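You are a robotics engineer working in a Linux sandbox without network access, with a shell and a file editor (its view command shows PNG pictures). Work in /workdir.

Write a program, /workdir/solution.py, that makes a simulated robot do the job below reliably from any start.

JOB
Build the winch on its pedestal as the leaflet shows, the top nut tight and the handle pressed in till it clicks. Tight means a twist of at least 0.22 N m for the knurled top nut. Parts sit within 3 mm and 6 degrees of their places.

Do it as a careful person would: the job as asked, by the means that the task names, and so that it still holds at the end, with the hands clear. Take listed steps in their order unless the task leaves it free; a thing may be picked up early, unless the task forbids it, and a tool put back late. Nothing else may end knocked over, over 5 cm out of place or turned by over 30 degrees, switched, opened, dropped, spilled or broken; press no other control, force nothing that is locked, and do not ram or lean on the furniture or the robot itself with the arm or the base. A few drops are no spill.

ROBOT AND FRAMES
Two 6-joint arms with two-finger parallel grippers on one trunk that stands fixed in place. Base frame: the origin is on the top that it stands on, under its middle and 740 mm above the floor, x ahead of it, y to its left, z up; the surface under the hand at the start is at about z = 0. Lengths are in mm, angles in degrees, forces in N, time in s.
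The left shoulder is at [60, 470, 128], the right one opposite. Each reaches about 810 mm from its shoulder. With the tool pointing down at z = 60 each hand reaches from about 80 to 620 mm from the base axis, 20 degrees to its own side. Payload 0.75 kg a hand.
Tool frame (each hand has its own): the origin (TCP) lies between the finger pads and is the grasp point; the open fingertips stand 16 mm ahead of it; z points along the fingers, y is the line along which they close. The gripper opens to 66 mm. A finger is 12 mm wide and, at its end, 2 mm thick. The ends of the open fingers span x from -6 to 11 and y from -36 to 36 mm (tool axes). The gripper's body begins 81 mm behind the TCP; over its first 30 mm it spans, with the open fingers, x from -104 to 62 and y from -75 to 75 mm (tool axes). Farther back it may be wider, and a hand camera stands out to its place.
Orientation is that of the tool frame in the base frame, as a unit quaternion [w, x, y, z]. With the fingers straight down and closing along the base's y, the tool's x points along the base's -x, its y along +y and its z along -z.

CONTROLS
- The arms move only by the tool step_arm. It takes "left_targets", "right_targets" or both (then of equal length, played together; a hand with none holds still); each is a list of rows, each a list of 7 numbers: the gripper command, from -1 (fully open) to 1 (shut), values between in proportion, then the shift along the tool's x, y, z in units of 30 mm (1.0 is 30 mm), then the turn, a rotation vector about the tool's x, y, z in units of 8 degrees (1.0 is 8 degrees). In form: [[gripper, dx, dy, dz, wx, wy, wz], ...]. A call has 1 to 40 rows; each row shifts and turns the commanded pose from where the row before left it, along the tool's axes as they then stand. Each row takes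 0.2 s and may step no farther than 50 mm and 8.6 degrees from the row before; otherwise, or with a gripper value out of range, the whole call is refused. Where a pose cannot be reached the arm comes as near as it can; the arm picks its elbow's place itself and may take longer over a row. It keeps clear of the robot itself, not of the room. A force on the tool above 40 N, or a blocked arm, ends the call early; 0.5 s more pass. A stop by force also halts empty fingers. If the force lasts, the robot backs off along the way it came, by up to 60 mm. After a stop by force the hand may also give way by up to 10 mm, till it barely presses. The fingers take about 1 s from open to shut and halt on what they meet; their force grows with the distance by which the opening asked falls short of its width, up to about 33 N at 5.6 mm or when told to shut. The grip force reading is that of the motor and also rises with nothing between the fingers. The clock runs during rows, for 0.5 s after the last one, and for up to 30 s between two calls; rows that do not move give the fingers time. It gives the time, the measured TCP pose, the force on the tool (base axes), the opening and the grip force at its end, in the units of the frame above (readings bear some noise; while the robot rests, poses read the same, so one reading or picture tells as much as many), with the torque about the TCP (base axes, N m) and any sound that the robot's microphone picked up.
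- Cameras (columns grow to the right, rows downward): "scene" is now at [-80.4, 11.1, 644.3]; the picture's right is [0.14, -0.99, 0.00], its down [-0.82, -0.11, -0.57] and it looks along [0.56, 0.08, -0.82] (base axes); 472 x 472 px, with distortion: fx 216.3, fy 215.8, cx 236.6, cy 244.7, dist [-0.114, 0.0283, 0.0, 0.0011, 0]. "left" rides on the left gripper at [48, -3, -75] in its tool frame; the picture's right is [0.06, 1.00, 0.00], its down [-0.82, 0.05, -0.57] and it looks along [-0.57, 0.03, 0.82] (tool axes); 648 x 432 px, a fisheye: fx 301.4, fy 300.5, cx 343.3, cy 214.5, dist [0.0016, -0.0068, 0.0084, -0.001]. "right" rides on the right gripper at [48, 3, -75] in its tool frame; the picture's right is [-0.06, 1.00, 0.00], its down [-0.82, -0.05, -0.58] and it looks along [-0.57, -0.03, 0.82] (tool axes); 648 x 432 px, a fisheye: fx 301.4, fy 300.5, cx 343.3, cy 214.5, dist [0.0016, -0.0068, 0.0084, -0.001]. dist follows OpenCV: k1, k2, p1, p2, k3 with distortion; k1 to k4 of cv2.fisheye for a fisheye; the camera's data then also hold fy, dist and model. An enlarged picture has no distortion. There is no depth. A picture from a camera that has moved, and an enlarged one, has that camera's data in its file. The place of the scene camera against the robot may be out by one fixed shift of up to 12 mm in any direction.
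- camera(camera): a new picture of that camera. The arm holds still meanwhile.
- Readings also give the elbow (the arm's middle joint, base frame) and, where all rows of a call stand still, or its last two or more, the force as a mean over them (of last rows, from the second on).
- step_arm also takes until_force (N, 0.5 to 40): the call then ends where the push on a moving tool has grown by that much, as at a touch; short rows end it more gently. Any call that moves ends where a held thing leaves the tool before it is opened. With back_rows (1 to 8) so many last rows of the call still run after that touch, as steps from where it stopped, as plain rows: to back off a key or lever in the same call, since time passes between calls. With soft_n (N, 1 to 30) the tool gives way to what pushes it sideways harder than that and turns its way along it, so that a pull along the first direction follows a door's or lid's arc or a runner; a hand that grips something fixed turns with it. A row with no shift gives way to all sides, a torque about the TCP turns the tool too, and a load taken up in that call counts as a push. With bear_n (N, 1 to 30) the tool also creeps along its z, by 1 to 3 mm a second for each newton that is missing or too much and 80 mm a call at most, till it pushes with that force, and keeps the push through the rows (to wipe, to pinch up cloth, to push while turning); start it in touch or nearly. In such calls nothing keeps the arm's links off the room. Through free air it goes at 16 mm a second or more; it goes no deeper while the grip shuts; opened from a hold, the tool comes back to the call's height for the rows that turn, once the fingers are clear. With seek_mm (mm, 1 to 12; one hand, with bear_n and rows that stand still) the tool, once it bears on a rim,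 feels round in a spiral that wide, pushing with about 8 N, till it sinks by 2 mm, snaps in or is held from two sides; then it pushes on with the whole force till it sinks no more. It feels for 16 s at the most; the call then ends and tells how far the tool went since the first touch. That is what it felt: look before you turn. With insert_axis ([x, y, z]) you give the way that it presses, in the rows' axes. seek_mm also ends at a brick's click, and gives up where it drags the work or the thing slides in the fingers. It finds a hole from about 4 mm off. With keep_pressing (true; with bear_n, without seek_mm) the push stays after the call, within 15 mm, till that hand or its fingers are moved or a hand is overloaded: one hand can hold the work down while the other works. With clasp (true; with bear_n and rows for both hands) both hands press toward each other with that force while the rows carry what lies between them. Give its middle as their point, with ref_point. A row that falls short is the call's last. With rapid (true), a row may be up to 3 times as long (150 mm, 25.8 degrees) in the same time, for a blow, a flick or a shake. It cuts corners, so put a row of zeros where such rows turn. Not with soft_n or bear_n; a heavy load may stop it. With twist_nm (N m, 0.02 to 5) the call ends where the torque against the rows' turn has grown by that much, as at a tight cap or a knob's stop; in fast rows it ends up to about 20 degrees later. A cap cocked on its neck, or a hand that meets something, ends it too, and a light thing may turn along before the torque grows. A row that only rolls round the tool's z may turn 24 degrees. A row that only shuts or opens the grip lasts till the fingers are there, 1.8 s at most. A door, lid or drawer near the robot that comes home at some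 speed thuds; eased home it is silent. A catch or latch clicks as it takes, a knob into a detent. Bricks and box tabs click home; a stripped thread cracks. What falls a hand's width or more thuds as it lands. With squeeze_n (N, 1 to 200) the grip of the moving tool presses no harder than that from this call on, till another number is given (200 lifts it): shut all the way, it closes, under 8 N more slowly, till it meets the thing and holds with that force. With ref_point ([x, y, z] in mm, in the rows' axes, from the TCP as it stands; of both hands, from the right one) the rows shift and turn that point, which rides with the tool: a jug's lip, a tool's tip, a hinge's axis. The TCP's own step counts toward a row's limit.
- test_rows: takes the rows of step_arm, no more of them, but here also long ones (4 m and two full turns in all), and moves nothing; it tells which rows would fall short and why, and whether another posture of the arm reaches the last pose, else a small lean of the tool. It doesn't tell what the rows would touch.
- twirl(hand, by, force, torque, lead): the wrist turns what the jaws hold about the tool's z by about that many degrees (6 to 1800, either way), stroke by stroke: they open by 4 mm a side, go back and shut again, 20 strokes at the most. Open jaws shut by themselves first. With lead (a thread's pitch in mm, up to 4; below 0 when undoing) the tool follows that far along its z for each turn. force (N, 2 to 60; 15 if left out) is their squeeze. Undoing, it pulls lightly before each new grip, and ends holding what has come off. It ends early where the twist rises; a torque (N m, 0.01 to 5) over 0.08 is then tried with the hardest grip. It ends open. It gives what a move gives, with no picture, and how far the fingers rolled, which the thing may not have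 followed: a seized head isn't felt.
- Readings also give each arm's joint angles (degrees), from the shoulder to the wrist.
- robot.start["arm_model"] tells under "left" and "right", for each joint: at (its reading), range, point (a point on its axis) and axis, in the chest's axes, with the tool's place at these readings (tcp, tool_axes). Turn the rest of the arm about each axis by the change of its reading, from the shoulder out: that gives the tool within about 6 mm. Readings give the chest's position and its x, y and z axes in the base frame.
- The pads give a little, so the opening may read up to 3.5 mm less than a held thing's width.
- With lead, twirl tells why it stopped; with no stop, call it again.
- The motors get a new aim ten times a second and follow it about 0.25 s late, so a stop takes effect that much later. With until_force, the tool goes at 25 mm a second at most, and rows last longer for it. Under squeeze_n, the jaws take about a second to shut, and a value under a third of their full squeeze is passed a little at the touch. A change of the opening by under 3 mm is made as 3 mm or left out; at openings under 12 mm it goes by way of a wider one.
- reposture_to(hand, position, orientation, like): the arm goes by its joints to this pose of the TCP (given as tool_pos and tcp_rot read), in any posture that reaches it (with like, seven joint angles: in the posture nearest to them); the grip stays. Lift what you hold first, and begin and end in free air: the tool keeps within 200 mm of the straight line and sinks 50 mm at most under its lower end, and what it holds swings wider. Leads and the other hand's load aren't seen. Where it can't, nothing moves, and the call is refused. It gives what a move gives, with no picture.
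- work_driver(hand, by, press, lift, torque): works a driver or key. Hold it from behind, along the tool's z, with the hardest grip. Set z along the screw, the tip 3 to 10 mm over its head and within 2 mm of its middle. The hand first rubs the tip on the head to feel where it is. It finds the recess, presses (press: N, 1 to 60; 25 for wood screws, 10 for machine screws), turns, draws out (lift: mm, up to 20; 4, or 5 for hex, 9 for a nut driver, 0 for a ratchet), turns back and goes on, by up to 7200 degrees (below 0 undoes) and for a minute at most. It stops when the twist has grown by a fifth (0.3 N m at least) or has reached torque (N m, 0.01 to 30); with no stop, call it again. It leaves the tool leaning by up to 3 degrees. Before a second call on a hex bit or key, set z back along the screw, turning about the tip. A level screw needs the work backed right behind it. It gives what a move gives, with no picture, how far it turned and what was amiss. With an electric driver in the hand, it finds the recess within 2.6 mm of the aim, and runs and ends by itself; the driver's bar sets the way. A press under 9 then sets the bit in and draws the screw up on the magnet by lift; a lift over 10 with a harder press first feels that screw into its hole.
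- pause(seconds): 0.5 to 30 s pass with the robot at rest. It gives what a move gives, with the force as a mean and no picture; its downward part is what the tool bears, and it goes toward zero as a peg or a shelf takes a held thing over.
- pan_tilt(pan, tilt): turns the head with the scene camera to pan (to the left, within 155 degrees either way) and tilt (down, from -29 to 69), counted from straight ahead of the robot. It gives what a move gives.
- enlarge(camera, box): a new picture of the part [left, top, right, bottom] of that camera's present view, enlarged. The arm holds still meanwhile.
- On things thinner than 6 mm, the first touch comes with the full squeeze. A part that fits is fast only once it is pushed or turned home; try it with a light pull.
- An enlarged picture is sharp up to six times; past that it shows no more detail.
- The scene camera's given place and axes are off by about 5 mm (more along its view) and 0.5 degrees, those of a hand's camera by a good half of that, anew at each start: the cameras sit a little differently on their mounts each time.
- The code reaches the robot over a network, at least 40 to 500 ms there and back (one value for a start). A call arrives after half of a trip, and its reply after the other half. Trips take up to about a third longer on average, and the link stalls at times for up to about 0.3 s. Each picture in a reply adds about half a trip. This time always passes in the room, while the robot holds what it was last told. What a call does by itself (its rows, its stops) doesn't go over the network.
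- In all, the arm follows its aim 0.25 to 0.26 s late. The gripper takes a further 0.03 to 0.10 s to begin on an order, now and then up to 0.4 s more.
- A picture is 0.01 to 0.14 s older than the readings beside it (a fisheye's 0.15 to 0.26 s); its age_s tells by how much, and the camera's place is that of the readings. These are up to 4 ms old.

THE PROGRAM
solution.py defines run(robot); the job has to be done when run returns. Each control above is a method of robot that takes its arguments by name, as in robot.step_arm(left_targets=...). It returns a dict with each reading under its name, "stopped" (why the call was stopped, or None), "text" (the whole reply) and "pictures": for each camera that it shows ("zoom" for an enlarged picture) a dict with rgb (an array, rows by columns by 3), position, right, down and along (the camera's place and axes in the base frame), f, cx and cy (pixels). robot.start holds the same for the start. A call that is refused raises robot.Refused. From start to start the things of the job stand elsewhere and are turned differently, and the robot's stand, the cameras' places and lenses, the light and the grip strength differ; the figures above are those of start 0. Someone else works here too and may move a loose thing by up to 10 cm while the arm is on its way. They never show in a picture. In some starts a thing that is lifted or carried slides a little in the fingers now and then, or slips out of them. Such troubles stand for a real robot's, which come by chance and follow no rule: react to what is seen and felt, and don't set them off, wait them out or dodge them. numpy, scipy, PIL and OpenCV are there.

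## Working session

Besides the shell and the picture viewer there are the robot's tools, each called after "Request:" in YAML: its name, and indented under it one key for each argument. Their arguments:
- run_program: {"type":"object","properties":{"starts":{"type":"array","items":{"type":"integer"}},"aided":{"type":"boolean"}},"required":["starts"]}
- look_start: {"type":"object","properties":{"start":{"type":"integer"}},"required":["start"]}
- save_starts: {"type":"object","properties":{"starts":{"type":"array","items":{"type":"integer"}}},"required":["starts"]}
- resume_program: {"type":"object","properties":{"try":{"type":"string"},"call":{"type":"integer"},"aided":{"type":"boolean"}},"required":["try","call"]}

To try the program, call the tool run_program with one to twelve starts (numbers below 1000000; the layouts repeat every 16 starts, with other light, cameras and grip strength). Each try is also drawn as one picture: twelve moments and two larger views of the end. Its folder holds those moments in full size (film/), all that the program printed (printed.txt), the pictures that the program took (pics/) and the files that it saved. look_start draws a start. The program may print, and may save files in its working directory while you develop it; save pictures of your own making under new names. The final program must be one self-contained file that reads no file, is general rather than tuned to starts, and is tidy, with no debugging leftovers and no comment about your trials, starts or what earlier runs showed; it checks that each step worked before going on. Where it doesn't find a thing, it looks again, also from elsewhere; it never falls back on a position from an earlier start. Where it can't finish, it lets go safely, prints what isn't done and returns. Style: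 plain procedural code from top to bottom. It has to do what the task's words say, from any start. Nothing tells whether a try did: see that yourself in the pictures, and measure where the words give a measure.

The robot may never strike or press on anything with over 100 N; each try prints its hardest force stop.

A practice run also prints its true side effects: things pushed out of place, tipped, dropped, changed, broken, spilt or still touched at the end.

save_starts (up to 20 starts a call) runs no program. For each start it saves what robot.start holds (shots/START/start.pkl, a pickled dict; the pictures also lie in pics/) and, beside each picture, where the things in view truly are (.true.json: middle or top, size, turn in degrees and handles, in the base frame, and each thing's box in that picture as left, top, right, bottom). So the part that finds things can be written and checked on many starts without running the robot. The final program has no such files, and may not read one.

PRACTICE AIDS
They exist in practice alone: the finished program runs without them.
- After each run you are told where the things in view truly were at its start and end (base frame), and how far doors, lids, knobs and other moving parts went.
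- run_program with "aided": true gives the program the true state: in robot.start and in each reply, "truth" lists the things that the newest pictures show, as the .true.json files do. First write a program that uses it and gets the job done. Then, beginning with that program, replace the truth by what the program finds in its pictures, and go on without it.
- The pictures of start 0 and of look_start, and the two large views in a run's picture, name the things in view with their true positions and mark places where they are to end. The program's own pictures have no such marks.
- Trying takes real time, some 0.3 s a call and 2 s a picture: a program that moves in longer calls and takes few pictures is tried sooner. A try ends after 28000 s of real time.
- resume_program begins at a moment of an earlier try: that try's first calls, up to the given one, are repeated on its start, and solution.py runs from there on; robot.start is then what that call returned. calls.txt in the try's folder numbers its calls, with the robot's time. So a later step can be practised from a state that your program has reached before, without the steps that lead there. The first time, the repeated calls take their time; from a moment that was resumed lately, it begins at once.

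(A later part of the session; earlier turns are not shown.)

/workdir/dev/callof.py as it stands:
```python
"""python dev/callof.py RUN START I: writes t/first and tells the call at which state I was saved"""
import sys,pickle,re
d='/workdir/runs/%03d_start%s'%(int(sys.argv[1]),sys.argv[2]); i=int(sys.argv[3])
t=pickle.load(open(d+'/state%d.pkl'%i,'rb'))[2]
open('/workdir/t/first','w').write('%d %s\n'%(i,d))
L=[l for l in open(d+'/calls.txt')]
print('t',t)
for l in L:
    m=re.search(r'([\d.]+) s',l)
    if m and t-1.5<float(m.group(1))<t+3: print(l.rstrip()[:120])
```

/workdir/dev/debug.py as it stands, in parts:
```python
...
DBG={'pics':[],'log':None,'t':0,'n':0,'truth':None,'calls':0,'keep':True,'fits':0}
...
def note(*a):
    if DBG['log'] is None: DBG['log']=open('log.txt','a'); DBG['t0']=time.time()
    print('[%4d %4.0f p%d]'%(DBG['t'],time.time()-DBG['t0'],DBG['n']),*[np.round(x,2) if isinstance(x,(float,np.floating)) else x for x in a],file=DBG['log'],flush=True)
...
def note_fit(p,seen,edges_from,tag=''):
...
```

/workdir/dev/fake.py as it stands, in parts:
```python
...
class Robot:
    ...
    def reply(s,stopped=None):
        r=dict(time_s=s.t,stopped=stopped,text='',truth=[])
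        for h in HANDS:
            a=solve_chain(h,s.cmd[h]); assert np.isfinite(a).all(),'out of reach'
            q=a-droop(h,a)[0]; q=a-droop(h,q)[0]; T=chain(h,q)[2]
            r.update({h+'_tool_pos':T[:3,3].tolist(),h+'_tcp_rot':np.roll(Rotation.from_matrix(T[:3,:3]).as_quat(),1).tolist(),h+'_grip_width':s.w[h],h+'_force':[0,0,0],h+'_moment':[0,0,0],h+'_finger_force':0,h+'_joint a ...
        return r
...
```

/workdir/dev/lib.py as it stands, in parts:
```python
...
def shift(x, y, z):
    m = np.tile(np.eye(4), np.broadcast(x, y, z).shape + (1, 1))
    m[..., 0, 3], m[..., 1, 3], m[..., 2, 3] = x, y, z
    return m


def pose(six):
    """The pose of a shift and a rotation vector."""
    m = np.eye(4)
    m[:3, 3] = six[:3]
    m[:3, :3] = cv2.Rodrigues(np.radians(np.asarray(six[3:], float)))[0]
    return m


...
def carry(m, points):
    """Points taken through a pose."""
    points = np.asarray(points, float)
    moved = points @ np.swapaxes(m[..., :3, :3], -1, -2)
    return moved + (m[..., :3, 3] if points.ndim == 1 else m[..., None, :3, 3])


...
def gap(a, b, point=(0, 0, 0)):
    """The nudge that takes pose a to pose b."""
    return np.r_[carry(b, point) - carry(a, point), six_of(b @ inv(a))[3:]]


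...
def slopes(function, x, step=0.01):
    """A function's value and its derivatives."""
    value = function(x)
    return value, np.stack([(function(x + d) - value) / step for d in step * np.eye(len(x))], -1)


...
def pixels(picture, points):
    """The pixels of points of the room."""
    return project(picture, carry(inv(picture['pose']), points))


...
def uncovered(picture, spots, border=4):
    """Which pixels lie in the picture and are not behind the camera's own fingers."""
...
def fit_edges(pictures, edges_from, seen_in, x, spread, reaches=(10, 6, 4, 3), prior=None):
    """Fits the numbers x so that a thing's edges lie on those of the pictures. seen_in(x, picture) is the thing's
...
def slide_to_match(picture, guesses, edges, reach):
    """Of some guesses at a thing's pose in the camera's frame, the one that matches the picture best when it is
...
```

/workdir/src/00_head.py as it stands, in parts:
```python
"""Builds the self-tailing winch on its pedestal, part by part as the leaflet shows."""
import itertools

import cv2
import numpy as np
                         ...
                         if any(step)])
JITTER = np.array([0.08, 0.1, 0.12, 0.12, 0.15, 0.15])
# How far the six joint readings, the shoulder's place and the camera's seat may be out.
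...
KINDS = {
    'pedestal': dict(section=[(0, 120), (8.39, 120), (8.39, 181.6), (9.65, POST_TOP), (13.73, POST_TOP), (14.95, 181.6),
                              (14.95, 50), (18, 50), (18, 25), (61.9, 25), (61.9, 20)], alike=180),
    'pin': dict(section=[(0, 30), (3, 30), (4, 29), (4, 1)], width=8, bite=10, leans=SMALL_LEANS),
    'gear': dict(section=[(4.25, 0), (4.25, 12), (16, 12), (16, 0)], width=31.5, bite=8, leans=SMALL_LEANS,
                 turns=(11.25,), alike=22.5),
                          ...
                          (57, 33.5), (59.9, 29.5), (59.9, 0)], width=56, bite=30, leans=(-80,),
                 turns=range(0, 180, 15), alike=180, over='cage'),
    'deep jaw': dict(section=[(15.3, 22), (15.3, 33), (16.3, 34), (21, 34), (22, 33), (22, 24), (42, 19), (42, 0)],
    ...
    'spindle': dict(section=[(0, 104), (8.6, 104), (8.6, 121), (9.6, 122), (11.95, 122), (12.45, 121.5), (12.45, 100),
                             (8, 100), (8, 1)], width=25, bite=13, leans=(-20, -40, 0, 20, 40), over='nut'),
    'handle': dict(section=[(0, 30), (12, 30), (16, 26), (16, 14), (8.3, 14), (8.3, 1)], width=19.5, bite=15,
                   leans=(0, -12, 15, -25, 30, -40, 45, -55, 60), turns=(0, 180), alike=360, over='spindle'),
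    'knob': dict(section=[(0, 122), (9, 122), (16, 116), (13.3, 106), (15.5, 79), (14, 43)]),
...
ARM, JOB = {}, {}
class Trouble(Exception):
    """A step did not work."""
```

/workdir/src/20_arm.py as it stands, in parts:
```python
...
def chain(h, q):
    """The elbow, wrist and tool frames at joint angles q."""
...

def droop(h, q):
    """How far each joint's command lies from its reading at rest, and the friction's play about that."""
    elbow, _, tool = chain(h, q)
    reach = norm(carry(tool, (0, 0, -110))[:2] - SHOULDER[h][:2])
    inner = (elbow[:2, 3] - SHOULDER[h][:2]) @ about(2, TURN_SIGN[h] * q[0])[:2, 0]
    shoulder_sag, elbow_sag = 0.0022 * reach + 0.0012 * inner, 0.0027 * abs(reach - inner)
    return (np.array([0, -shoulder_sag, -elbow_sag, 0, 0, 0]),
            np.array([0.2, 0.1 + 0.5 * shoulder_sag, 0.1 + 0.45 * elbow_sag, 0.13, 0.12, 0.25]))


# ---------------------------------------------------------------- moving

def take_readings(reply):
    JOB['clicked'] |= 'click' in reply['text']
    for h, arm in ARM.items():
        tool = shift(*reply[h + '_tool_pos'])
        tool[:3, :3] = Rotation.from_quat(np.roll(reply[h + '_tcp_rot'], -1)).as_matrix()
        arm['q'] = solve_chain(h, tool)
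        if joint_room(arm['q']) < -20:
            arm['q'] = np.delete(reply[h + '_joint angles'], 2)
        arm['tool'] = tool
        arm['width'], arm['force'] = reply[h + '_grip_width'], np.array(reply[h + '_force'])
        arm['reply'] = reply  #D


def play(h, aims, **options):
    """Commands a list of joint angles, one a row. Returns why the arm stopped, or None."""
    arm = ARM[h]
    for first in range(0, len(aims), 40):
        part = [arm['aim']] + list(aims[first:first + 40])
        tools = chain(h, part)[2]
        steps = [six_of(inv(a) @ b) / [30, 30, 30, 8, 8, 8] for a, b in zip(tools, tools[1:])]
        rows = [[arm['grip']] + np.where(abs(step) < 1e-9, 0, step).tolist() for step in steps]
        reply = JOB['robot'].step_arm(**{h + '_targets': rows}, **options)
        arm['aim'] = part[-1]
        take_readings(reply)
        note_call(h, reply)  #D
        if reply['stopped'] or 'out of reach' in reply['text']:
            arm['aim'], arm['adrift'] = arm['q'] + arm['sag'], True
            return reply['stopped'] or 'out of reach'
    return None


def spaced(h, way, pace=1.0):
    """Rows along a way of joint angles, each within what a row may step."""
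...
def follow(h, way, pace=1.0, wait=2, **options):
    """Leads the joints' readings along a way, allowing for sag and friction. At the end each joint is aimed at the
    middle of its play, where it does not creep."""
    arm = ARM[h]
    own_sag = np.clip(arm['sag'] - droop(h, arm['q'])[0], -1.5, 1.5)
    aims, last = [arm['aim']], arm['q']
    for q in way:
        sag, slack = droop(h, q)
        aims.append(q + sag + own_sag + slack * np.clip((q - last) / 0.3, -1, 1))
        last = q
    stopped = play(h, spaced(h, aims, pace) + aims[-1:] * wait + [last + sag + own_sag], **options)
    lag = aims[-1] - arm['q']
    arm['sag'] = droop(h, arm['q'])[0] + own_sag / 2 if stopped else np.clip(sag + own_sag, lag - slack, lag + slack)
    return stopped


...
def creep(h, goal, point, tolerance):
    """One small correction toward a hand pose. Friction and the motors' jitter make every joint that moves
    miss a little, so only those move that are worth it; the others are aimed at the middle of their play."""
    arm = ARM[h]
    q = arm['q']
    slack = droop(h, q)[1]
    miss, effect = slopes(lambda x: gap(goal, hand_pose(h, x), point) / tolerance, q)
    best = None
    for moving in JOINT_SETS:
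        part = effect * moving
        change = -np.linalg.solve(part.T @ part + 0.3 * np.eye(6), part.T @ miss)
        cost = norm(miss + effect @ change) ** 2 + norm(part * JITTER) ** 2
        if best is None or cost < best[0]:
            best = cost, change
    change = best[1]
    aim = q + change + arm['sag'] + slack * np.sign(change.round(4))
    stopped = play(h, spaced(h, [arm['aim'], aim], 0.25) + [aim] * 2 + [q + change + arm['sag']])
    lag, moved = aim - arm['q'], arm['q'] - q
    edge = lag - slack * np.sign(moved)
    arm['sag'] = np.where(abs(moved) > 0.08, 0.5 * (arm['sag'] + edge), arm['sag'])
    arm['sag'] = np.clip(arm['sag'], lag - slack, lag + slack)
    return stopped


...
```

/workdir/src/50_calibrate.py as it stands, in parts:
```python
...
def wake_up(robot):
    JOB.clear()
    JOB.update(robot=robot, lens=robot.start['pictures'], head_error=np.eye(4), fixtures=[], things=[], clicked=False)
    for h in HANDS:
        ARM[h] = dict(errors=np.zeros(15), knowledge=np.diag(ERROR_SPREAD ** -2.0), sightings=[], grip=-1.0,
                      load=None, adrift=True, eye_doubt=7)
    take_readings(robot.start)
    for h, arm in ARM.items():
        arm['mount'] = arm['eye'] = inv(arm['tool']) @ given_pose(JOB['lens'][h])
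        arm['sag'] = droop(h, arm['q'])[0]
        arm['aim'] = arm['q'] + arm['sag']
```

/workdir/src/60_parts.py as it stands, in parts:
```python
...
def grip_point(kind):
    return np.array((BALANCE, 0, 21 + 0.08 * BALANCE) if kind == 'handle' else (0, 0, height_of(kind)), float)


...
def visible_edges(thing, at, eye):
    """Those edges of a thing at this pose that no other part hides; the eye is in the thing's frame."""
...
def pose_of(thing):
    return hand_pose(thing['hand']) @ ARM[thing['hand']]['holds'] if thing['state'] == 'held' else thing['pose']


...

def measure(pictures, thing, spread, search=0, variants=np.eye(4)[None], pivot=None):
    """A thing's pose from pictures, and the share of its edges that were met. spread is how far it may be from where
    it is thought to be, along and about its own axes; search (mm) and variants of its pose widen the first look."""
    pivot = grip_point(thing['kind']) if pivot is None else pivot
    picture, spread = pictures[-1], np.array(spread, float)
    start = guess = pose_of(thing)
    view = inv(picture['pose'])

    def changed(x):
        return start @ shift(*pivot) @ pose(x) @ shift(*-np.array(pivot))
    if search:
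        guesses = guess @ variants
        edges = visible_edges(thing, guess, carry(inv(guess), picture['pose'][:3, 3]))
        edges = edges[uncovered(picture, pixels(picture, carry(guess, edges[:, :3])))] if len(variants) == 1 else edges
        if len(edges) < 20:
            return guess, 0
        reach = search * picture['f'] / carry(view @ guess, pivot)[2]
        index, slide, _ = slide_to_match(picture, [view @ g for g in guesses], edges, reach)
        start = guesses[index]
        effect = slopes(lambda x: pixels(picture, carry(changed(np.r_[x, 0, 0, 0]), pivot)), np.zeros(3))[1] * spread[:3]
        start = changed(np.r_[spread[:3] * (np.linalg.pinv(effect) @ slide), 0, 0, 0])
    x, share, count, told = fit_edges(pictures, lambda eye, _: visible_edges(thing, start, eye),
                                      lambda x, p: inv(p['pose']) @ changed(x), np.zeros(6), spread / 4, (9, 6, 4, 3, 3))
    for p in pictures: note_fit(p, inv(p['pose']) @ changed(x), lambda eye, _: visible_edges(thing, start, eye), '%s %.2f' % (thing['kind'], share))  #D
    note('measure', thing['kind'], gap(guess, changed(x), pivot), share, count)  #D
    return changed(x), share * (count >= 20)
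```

```bash
cd /workdir && grep -n -A32 "STEP 10 drum" runs/020_start2/log.txt | cut -c1-170 | head -50; grep -h -B4 -A3 "left the tool" runs/02[0-4]*/log.txt | cut -c1-200 | head -40
```

```text
215:[ 701  259 p53] STEP 10 drum
216-[ 701  260 p53] PLAN drum [299. 147.   0.] left lean -65 score 33.5 {'seat_spin': 0.0, 'release': 1.0, 'spin': 0.0} 
217-[ 709  262 p54] measure drum [ 1.4  -0.14 -0.09 -0.   -0.   -0.02] 0.76 504
218-[ 716  265 p55] measure drum [-1.18  0.41 -0.6  -0.   -0.   -1.97] 0.55 431
219-[ 727  268 p55] at grip 4 [ 0.31  0.51 -0.37 -0.65 -0.33 -0.7 ]
220-[ 729  269 p55] gripped drum 56.9 32.6 [ 0.73 -0.73  0.33 -0.47 -0.63  0.6 ]
221-[ 731  270 p55] lifted 56.9
222-[ 740  274 p56] measure drum [ 3.31  0.36  0.72  0.46 -0.16  0.  ] 0.31 187
223-[ 745  277 p57]   slide [ 1.06  0.31  3.33 -0.41 -0.22  0.24] [-0.2, 0.8, -4.3]
224-[ 747  278 p57]   slide [ 1.4   1.02 -2.07  0.15  0.11  0.49] [-0.5, 0.2, -5.9]
225-[ 750  279 p57]   slide [ 1.26  0.91  0.99 -0.01  0.01  0.46] [-0.2, 0.3, -5.1]
226-[ 752  280 p57]   slide [ 1.41 -0.3  -2.41  0.06  0.01 -0.03] [-0.2, 1.3, -6.1]
227-[ 755  281 p57]   slide [ 1.01  0.73  1.25 -0.23  0.15 -0.02] [-1.3, 4.5, -2.5]
228-[ 757  282 p57]   slide [ 2.85 -0.46 12.56 -1.35 -0.48  0.34] [-5.4, 10.6, 2.5]
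229-[ 759  282 p57]   press [ 2.57 -0.45 12.45 -1.35 -0.25  0.39] [-2.85  0.6  -2.56] [-3.2, 6.6, 4.7]
230-[ 760  283 p57]   press [ 1.67  1.13 10.38 -0.61 -0.63  0.14] [-2.87 -1.23 -3.77] [-3.1, 5.7, 3.1]
231-[ 762  284 p57]   press [ 0.39  0.96  6.85 -0.52  0.08 -0.13] [-2.59 -1.87 -1.1 ] [-5.2, 12.1, 3.4]
232-[ 763  284 p57]   press [ 0.23  0.58  6.61 -0.73  0.31 -0.09] [-1.77 -1.3  -4.04] [-6.8, 18.8, 5.8]
233-[ 786  295 p57] over 12 [-0.26 -0.15  0.98 -0.12  0.06  1.06]
234-[ 788  296 p57]   press [-0.56  0.12  4.35  0.43 -0.24  0.75] [ 0.37 -0.32  0.42] [-0.8, 0.1, -5.3]
235-[ 790  297 p57]   press [ 0.08 -0.33  1.22  0.5   0.14  0.87] [ 0.2  -0.15  0.42] [0.0, -0.8, -4.8]
236-[ 792  298 p57]   press [0.66 0.11 0.16 0.85 0.31 1.15] [-0.57 -0.2   0.58] [0.0, -0.6, -4.6]
237-[ 792  298 p57] in at attempt 0
238-[ 794  299 p57]   slide [-0.57  0.27  1.78 -0.14 -0.24 -0.32] [0.1, 0.9, -5.5]
239-[ 797  301 p57]   slide [-0.08  1.31  7.54 -1.01 -0.09 -0.17] [-2.9, 4.3, -0.9]
240-[ 798  302 p57]   press [ 0.15  0.83  6.83 -0.62 -0.25  0.21] [-0.25 -0.67 -1.41] [-5.6, 10.6, 2.4]
241-[ 800  303 p57]   press [ 0.4   1.04  6.13 -0.66  0.11  0.46] [-0.25 -1.91 -2.54] [-7.7, 12.0, 4.6]
242-[ 801  305 p57]   press [ 0.13  0.97  5.57 -0.94 -0.2   0.08] [-1.   -2.37 -4.37] [-8.1, 13.8, 4.1]
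243-[ 803  306 p57]   press [-0.15  0.62  5.06 -0.38 -0.28  0.32] [-0.21 -1.94 -7.24] [-5.6, 10.1, 4.5]
244-[ 803  306 p57] slid 28.0
245-[ 807  310 p57] TRUTH drum [ 0.  1. 76.] 108.0 0 [27.0, 126.0]
246-[ 807  311 p58] measure drum [ 0.27  1.44  0.25 -0.    0.   14.84] 0.71 424
247-[ 815  313 p59] measure drum [ 0.32 -0.12  0.34  0.   -0.    5.68] 0.79 403
[ 888  339 p66] measure deep jaw [ 0.01 -0.23 -0.21  0.   -0.   -0.  ] 0.93 249
[ 894  340 p66] at grip 1 [ 0.63  0.24 -0.39  0.26 -0.15  0.03]
[ 896  341 p66] gripped deep jaw 42.5 33.0 [-0.03 -0.2   0.05 -0.34 -0.09 -0.34]
[ 898  342 p66] lifted 42.5
[ 901  343 p66] STOPPED left stopped in row 5 (left hand): the held thing left the tool; the commanded pose is now the measured one | time_s: 901.4
left_tool_pos: [615.3, 282.2, 137.6]
left_tcp_rot: [-0.149, -0.656, 0.66, -0.334]
left_force: [-1.9, -0.8, -0.4]
--
left_finger_force: 24.0
left_joint angles: [6.8, 33.9, 0.0, 67.7, 42.7, 62.9, 81.6]
left_elbow: [275.3, 444.0, 343.8]
ri
[ 901  343 p66] TEXT stopped in row 5 (left hand): the held thing left the tool; the commanded pose is now the measured one
--
[ 888    6 p2] measure deep jaw [ 0.1  -0.13  0.45 -0.   -0.   -0.  ] 0.94 245
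[ 896    7 p2] at grip 1 [ 0.56 -0.26  0.03 -0.41  0.13  0.27]
[ 897    8 p2] gripped deep jaw 42.4 33.4 [-1.03  0.17 -0.39  0.28  0.59 -0.08]
[ 900    9 p2] lifted 42.4
[ 902   10 p2] STOPPED left stopped in row 5 (left hand): the held thing left the tool; the commanded pose is now the measured one | time_s: 902.9
left_tool_pos: [615.5, 282.0, 140.1]
left_tcp_rot: [0.166, 0.669, -0.645, 0.33]
left_force: [-0.2, -0.6, 0.0]
--
left_finger_force: 24.7
left_joint angles: [6.5, 34.4, 0.0, 66.4, 43.3, 64.5, 84.3]
left_elbow: [276.9, 444.9, 342.1]
righ
[ 902   10 p2] TEXT stopped in row 5 (left hand): the held thing left the tool; the commanded pose is now the measured one
[ 902   10 p2] TROUBLE the left arm was stopped on its way: stopped in row 5 (left hand): the held thing left the tool; the commanded pose is now the measured one
[ 902   11 p2] REFRESH {'name': 'deep jaw', 'centre': [613.0, 272.0, 17.0], 'size': [84.0, 84.0, 34.0], 'yaw': -2.0, 'tilt': 0, 'foot_top_z': [0.0, 34.0]}
[ 902   11 p2] PLAN deep jaw [613. 272.   0.] left lean 40 score 32.7 {'seat_spin': 330.0, 'release': 2.0, 'spin': 290.0} 
[ 908   13 p3] measure deep jaw [ 2.34 -1.64  1.45 -0.   -0.   -0.  ] 0.93 259
```

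```bash
cd /workdir && cp -r src /tmp/src_028 && python - <<'EOF'
import re
def sub(f,a,b,n=1):
    s=open(f).read(); assert s.count(a)>=1,(f,a); open(f,'w').write(s.replace(a,b) if n==0 else s.replace(a,b,n))
f='src/20_arm.py'
s=open(f).read()
i=s.index('def droop'); j=s.index('# ---------------------------------------------------------------- moving')
s=s[:i]+'''def droop(h, q):
    """How far each joint's command lies from its reading at rest, and the friction's play about that."""
    elbow, wrist, tool = chain(h, q + np.eye(7, 6, -1))
    heights = [elbow[:, 2, 3], wrist[:, 2, 3], carry(tool, (-15, 0, -105))[:, 2], carry(tool, (3, 0, 15))[:, 2]]
    energy = np.r_[LINK_WEIGHTS, ARM[h]['weight']] @ heights
    sag = SOFTNESS * (energy[1:] - energy[0])
    return sag, PLAY[0] + PLAY[1] * abs(sag)


'''+s[j:]
open(f,'w').write(s)
sub(f,"""    JOB['clicked'] |= 'click' in reply['text']
""","""    JOB['clicked'] |= bool(re.search('heard:.*(click|snap)', reply['text']))
""")
sub(f,"""        if reply['stopped'] or 'out of reach' in reply['text']:
            arm['aim'], arm['adrift'] = arm['q'] + arm['sag'], True
            return reply['stopped'] or 'out of reach'
    return None
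""","""        stopped = reply['stopped'] or ('out of reach' if 'out of reach' in reply['text'] else None)
        if stopped:
            arm['aim'], arm['adrift'] = arm['q'] + droop(h, arm['q'])[0], True
        if arm['thing'] and ('left the tool' in reply['text'] or arm['width'] < KINDS[arm['thing']['kind']]['width'] / 2):
            kind = arm['thing']['kind']
            part_with(h, pose_of(arm['thing']), 'lost')
            raise Trouble('the %s slipped out' % kind)
        if stopped:
            return stopped
    return None
""")
sub(f,"""    own_sag = np.clip(arm['sag'] - droop(h, arm['q'])[0], -1.5, 1.5)
""","""    bias = np.clip(arm['bias'], -1, 1)
""")
sub(f,"q + sag + own_sag + slack","q + sag + bias + slack")
sub(f,"[last + sag + own_sag]","[last + sag + bias]")
sub(f,"""    lag = aims[-1] - arm['q']
    arm['sag'] = droop(h, arm['q'])[0] + own_sag / 2 if stopped else np.clip(sag + own_sag, lag - slack, lag + slack)
""","""    lag = aims[-1] - arm['q'] - sag
    arm['bias'] = bias / 2 if stopped else np.clip(bias, lag - slack, lag + slack)
""")
sub(f,"    slack = droop(h, q)[1]\n","    sag, slack = droop(h, q)\n")
sub(f,"""    change = best[1]
    aim = q + change + arm['sag'] + slack * np.sign(change.round(4))
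    stopped = play(h, spaced(h, [arm['aim'], aim], 0.25) + [aim] * 2 + [q + change + arm['sag']])
    lag, moved = aim - arm['q'], arm['q'] - q
    edge = lag - slack * np.sign(moved)
    arm['sag'] = np.where(abs(moved) > 0.08, 0.5 * (arm['sag'] + edge), arm['sag'])
    arm['sag'] = np.clip(arm['sag'], lag - slack, lag + slack)
""","""    rest = q + best[1] + sag + arm['bias']
    aim = rest + slack * np.sign(best[1].round(4))
    stopped = play(h, spaced(h, [arm['aim'], aim], 0.25) + [aim] * 2 + [rest])
    lag, moved = aim - arm['q'] - sag, arm['q'] - q
    bias = np.where(abs(moved) > 0.08, 0.5 * (arm['bias'] + lag - slack * np.sign(moved)), arm['bias'])
    arm['bias'] = np.clip(bias, lag - slack, lag + slack)
    note_creep(h, best[1], moved, arm['bias'])  #D
""")
f='src/00_head.py'
sub(f,"import itertools\n","import itertools\nimport re\n")
sub(f,"JITTER = ","""# The joints give under weight: the links' weights (kg), each joint's softness, and its play, unloaded and per degree of sag.
LINK_WEIGHTS = (0.24, 0.3, 0.67)
SOFTNESS = np.array([0, 0.137, 0.0865, 0.42, 0.324, 0])
PLAY = np.array([[0.26, 0.06, 0.27, 0.13, 0.12, 0.22], [0, 0.47, 0.3, 0.05, 0, 0]])
JITTER = """)
sub(f,"turns=range(0, 180, 15), alike=180, over='cage')","turns=range(0, 180, 15), alike=180, over='cage', weight=0.5)")
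sub(f,"leans=(-20, -40, 0, 20, 40), over='nut')","leans=(-20, -40, 0, 20, 40, 45, -50), over='nut',\n                    weight=0.2)")
sub(f,"alike=360, over='spindle')","alike=360, over='spindle', weight=0.3)")
f='src/50_calibrate.py'
sub(f,"load=None, adrift=True, eye_doubt=7)","thing=None, load=None, weight=0, bias=np.zeros(6), adrift=True, eye_doubt=7)")
sub(f,"""        arm['sag'] = droop(h, arm['q'])[0]
        arm['aim'] = arm['q'] + arm['sag']
""","""        arm['aim'] = arm['q'] + droop(h, arm['q'])[0]
""")
f='src/60_parts.py'
s=open(f).read(); i=s.index('def measure(')
s=s[:i]+'''def measure(pictures, thing, spread, search=0, variants=np.eye(4)[None], pivot=None):
    """A thing's pose from pictures, and the share of its edges that were met. spread is how far it may be from where
    it is thought to be, along and about its own axes; search (mm) and variants of its pose widen the first look."""
    pivot = grip_point(thing['kind']) if pivot is None else pivot
    spread = np.array(spread, float)
    start = guess = pose_of(thing)

    def changed(x):
        return start @ shift(*pivot) @ pose(x) @ shift(*-np.array(pivot))
    guesses, slides, effects = guess @ variants, [], []
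    for picture in pictures if search else ():
        view = inv(picture['pose'])
        edges = visible_edges(thing, guess, carry(inv(guess), picture['pose'][:3, 3]))
        shown = edges[uncovered(picture, pixels(picture, carry(guess, edges[:, :3])))]
        if len(shown) < 20:
            return guess, 0
        middle = shown[:, :3].mean(0)
        index, slide, _ = slide_to_match(picture, view @ guesses, shown if len(variants) == 1 else edges,
                                         search * picture['f'] / carry(view @ guess, middle)[2])
        start, guesses = guesses[index], guesses[index:index + 1]
        slides.append(slide)
        effects.append(slopes(lambda x: pixels(picture, carry(changed(x * spread), middle)), np.zeros(6))[1])
    if search:
        effect = np.vstack(effects)
        start = changed(spread * np.linalg.solve(effect.T @ effect + np.eye(6), effect.T @ np.concatenate(slides)))
    x, share, count, told = fit_edges(pictures, lambda eye, _: visible_edges(thing, start, eye),
                                      lambda x, p: inv(p['pose']) @ changed(x), np.zeros(6), spread / 4, (9, 6, 4, 3, 3))
    for p in pictures: note_fit(p, inv(p['pose']) @ changed(x), lambda eye, _: visible_edges(thing, start, eye), '%s %.2f' % (thing['kind'], share))  #D
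    note('measure', thing['kind'], gap(guess, changed(x), pivot), share, count)  #D
    return changed(x), share * (count >= 20)


'''
open(f,'w').write(s)
EOF
cat >> dev/debug.py <<'EOF'
def note_creep(h,change,moved,bias):
    if DBG.get('verbose'): note('    creep',change,moved,bias)
EOF
python dev/callof.py 28 2 19
```

```text
t 77.9
39 77.9 s step_arm
40 78.2 s camera
```

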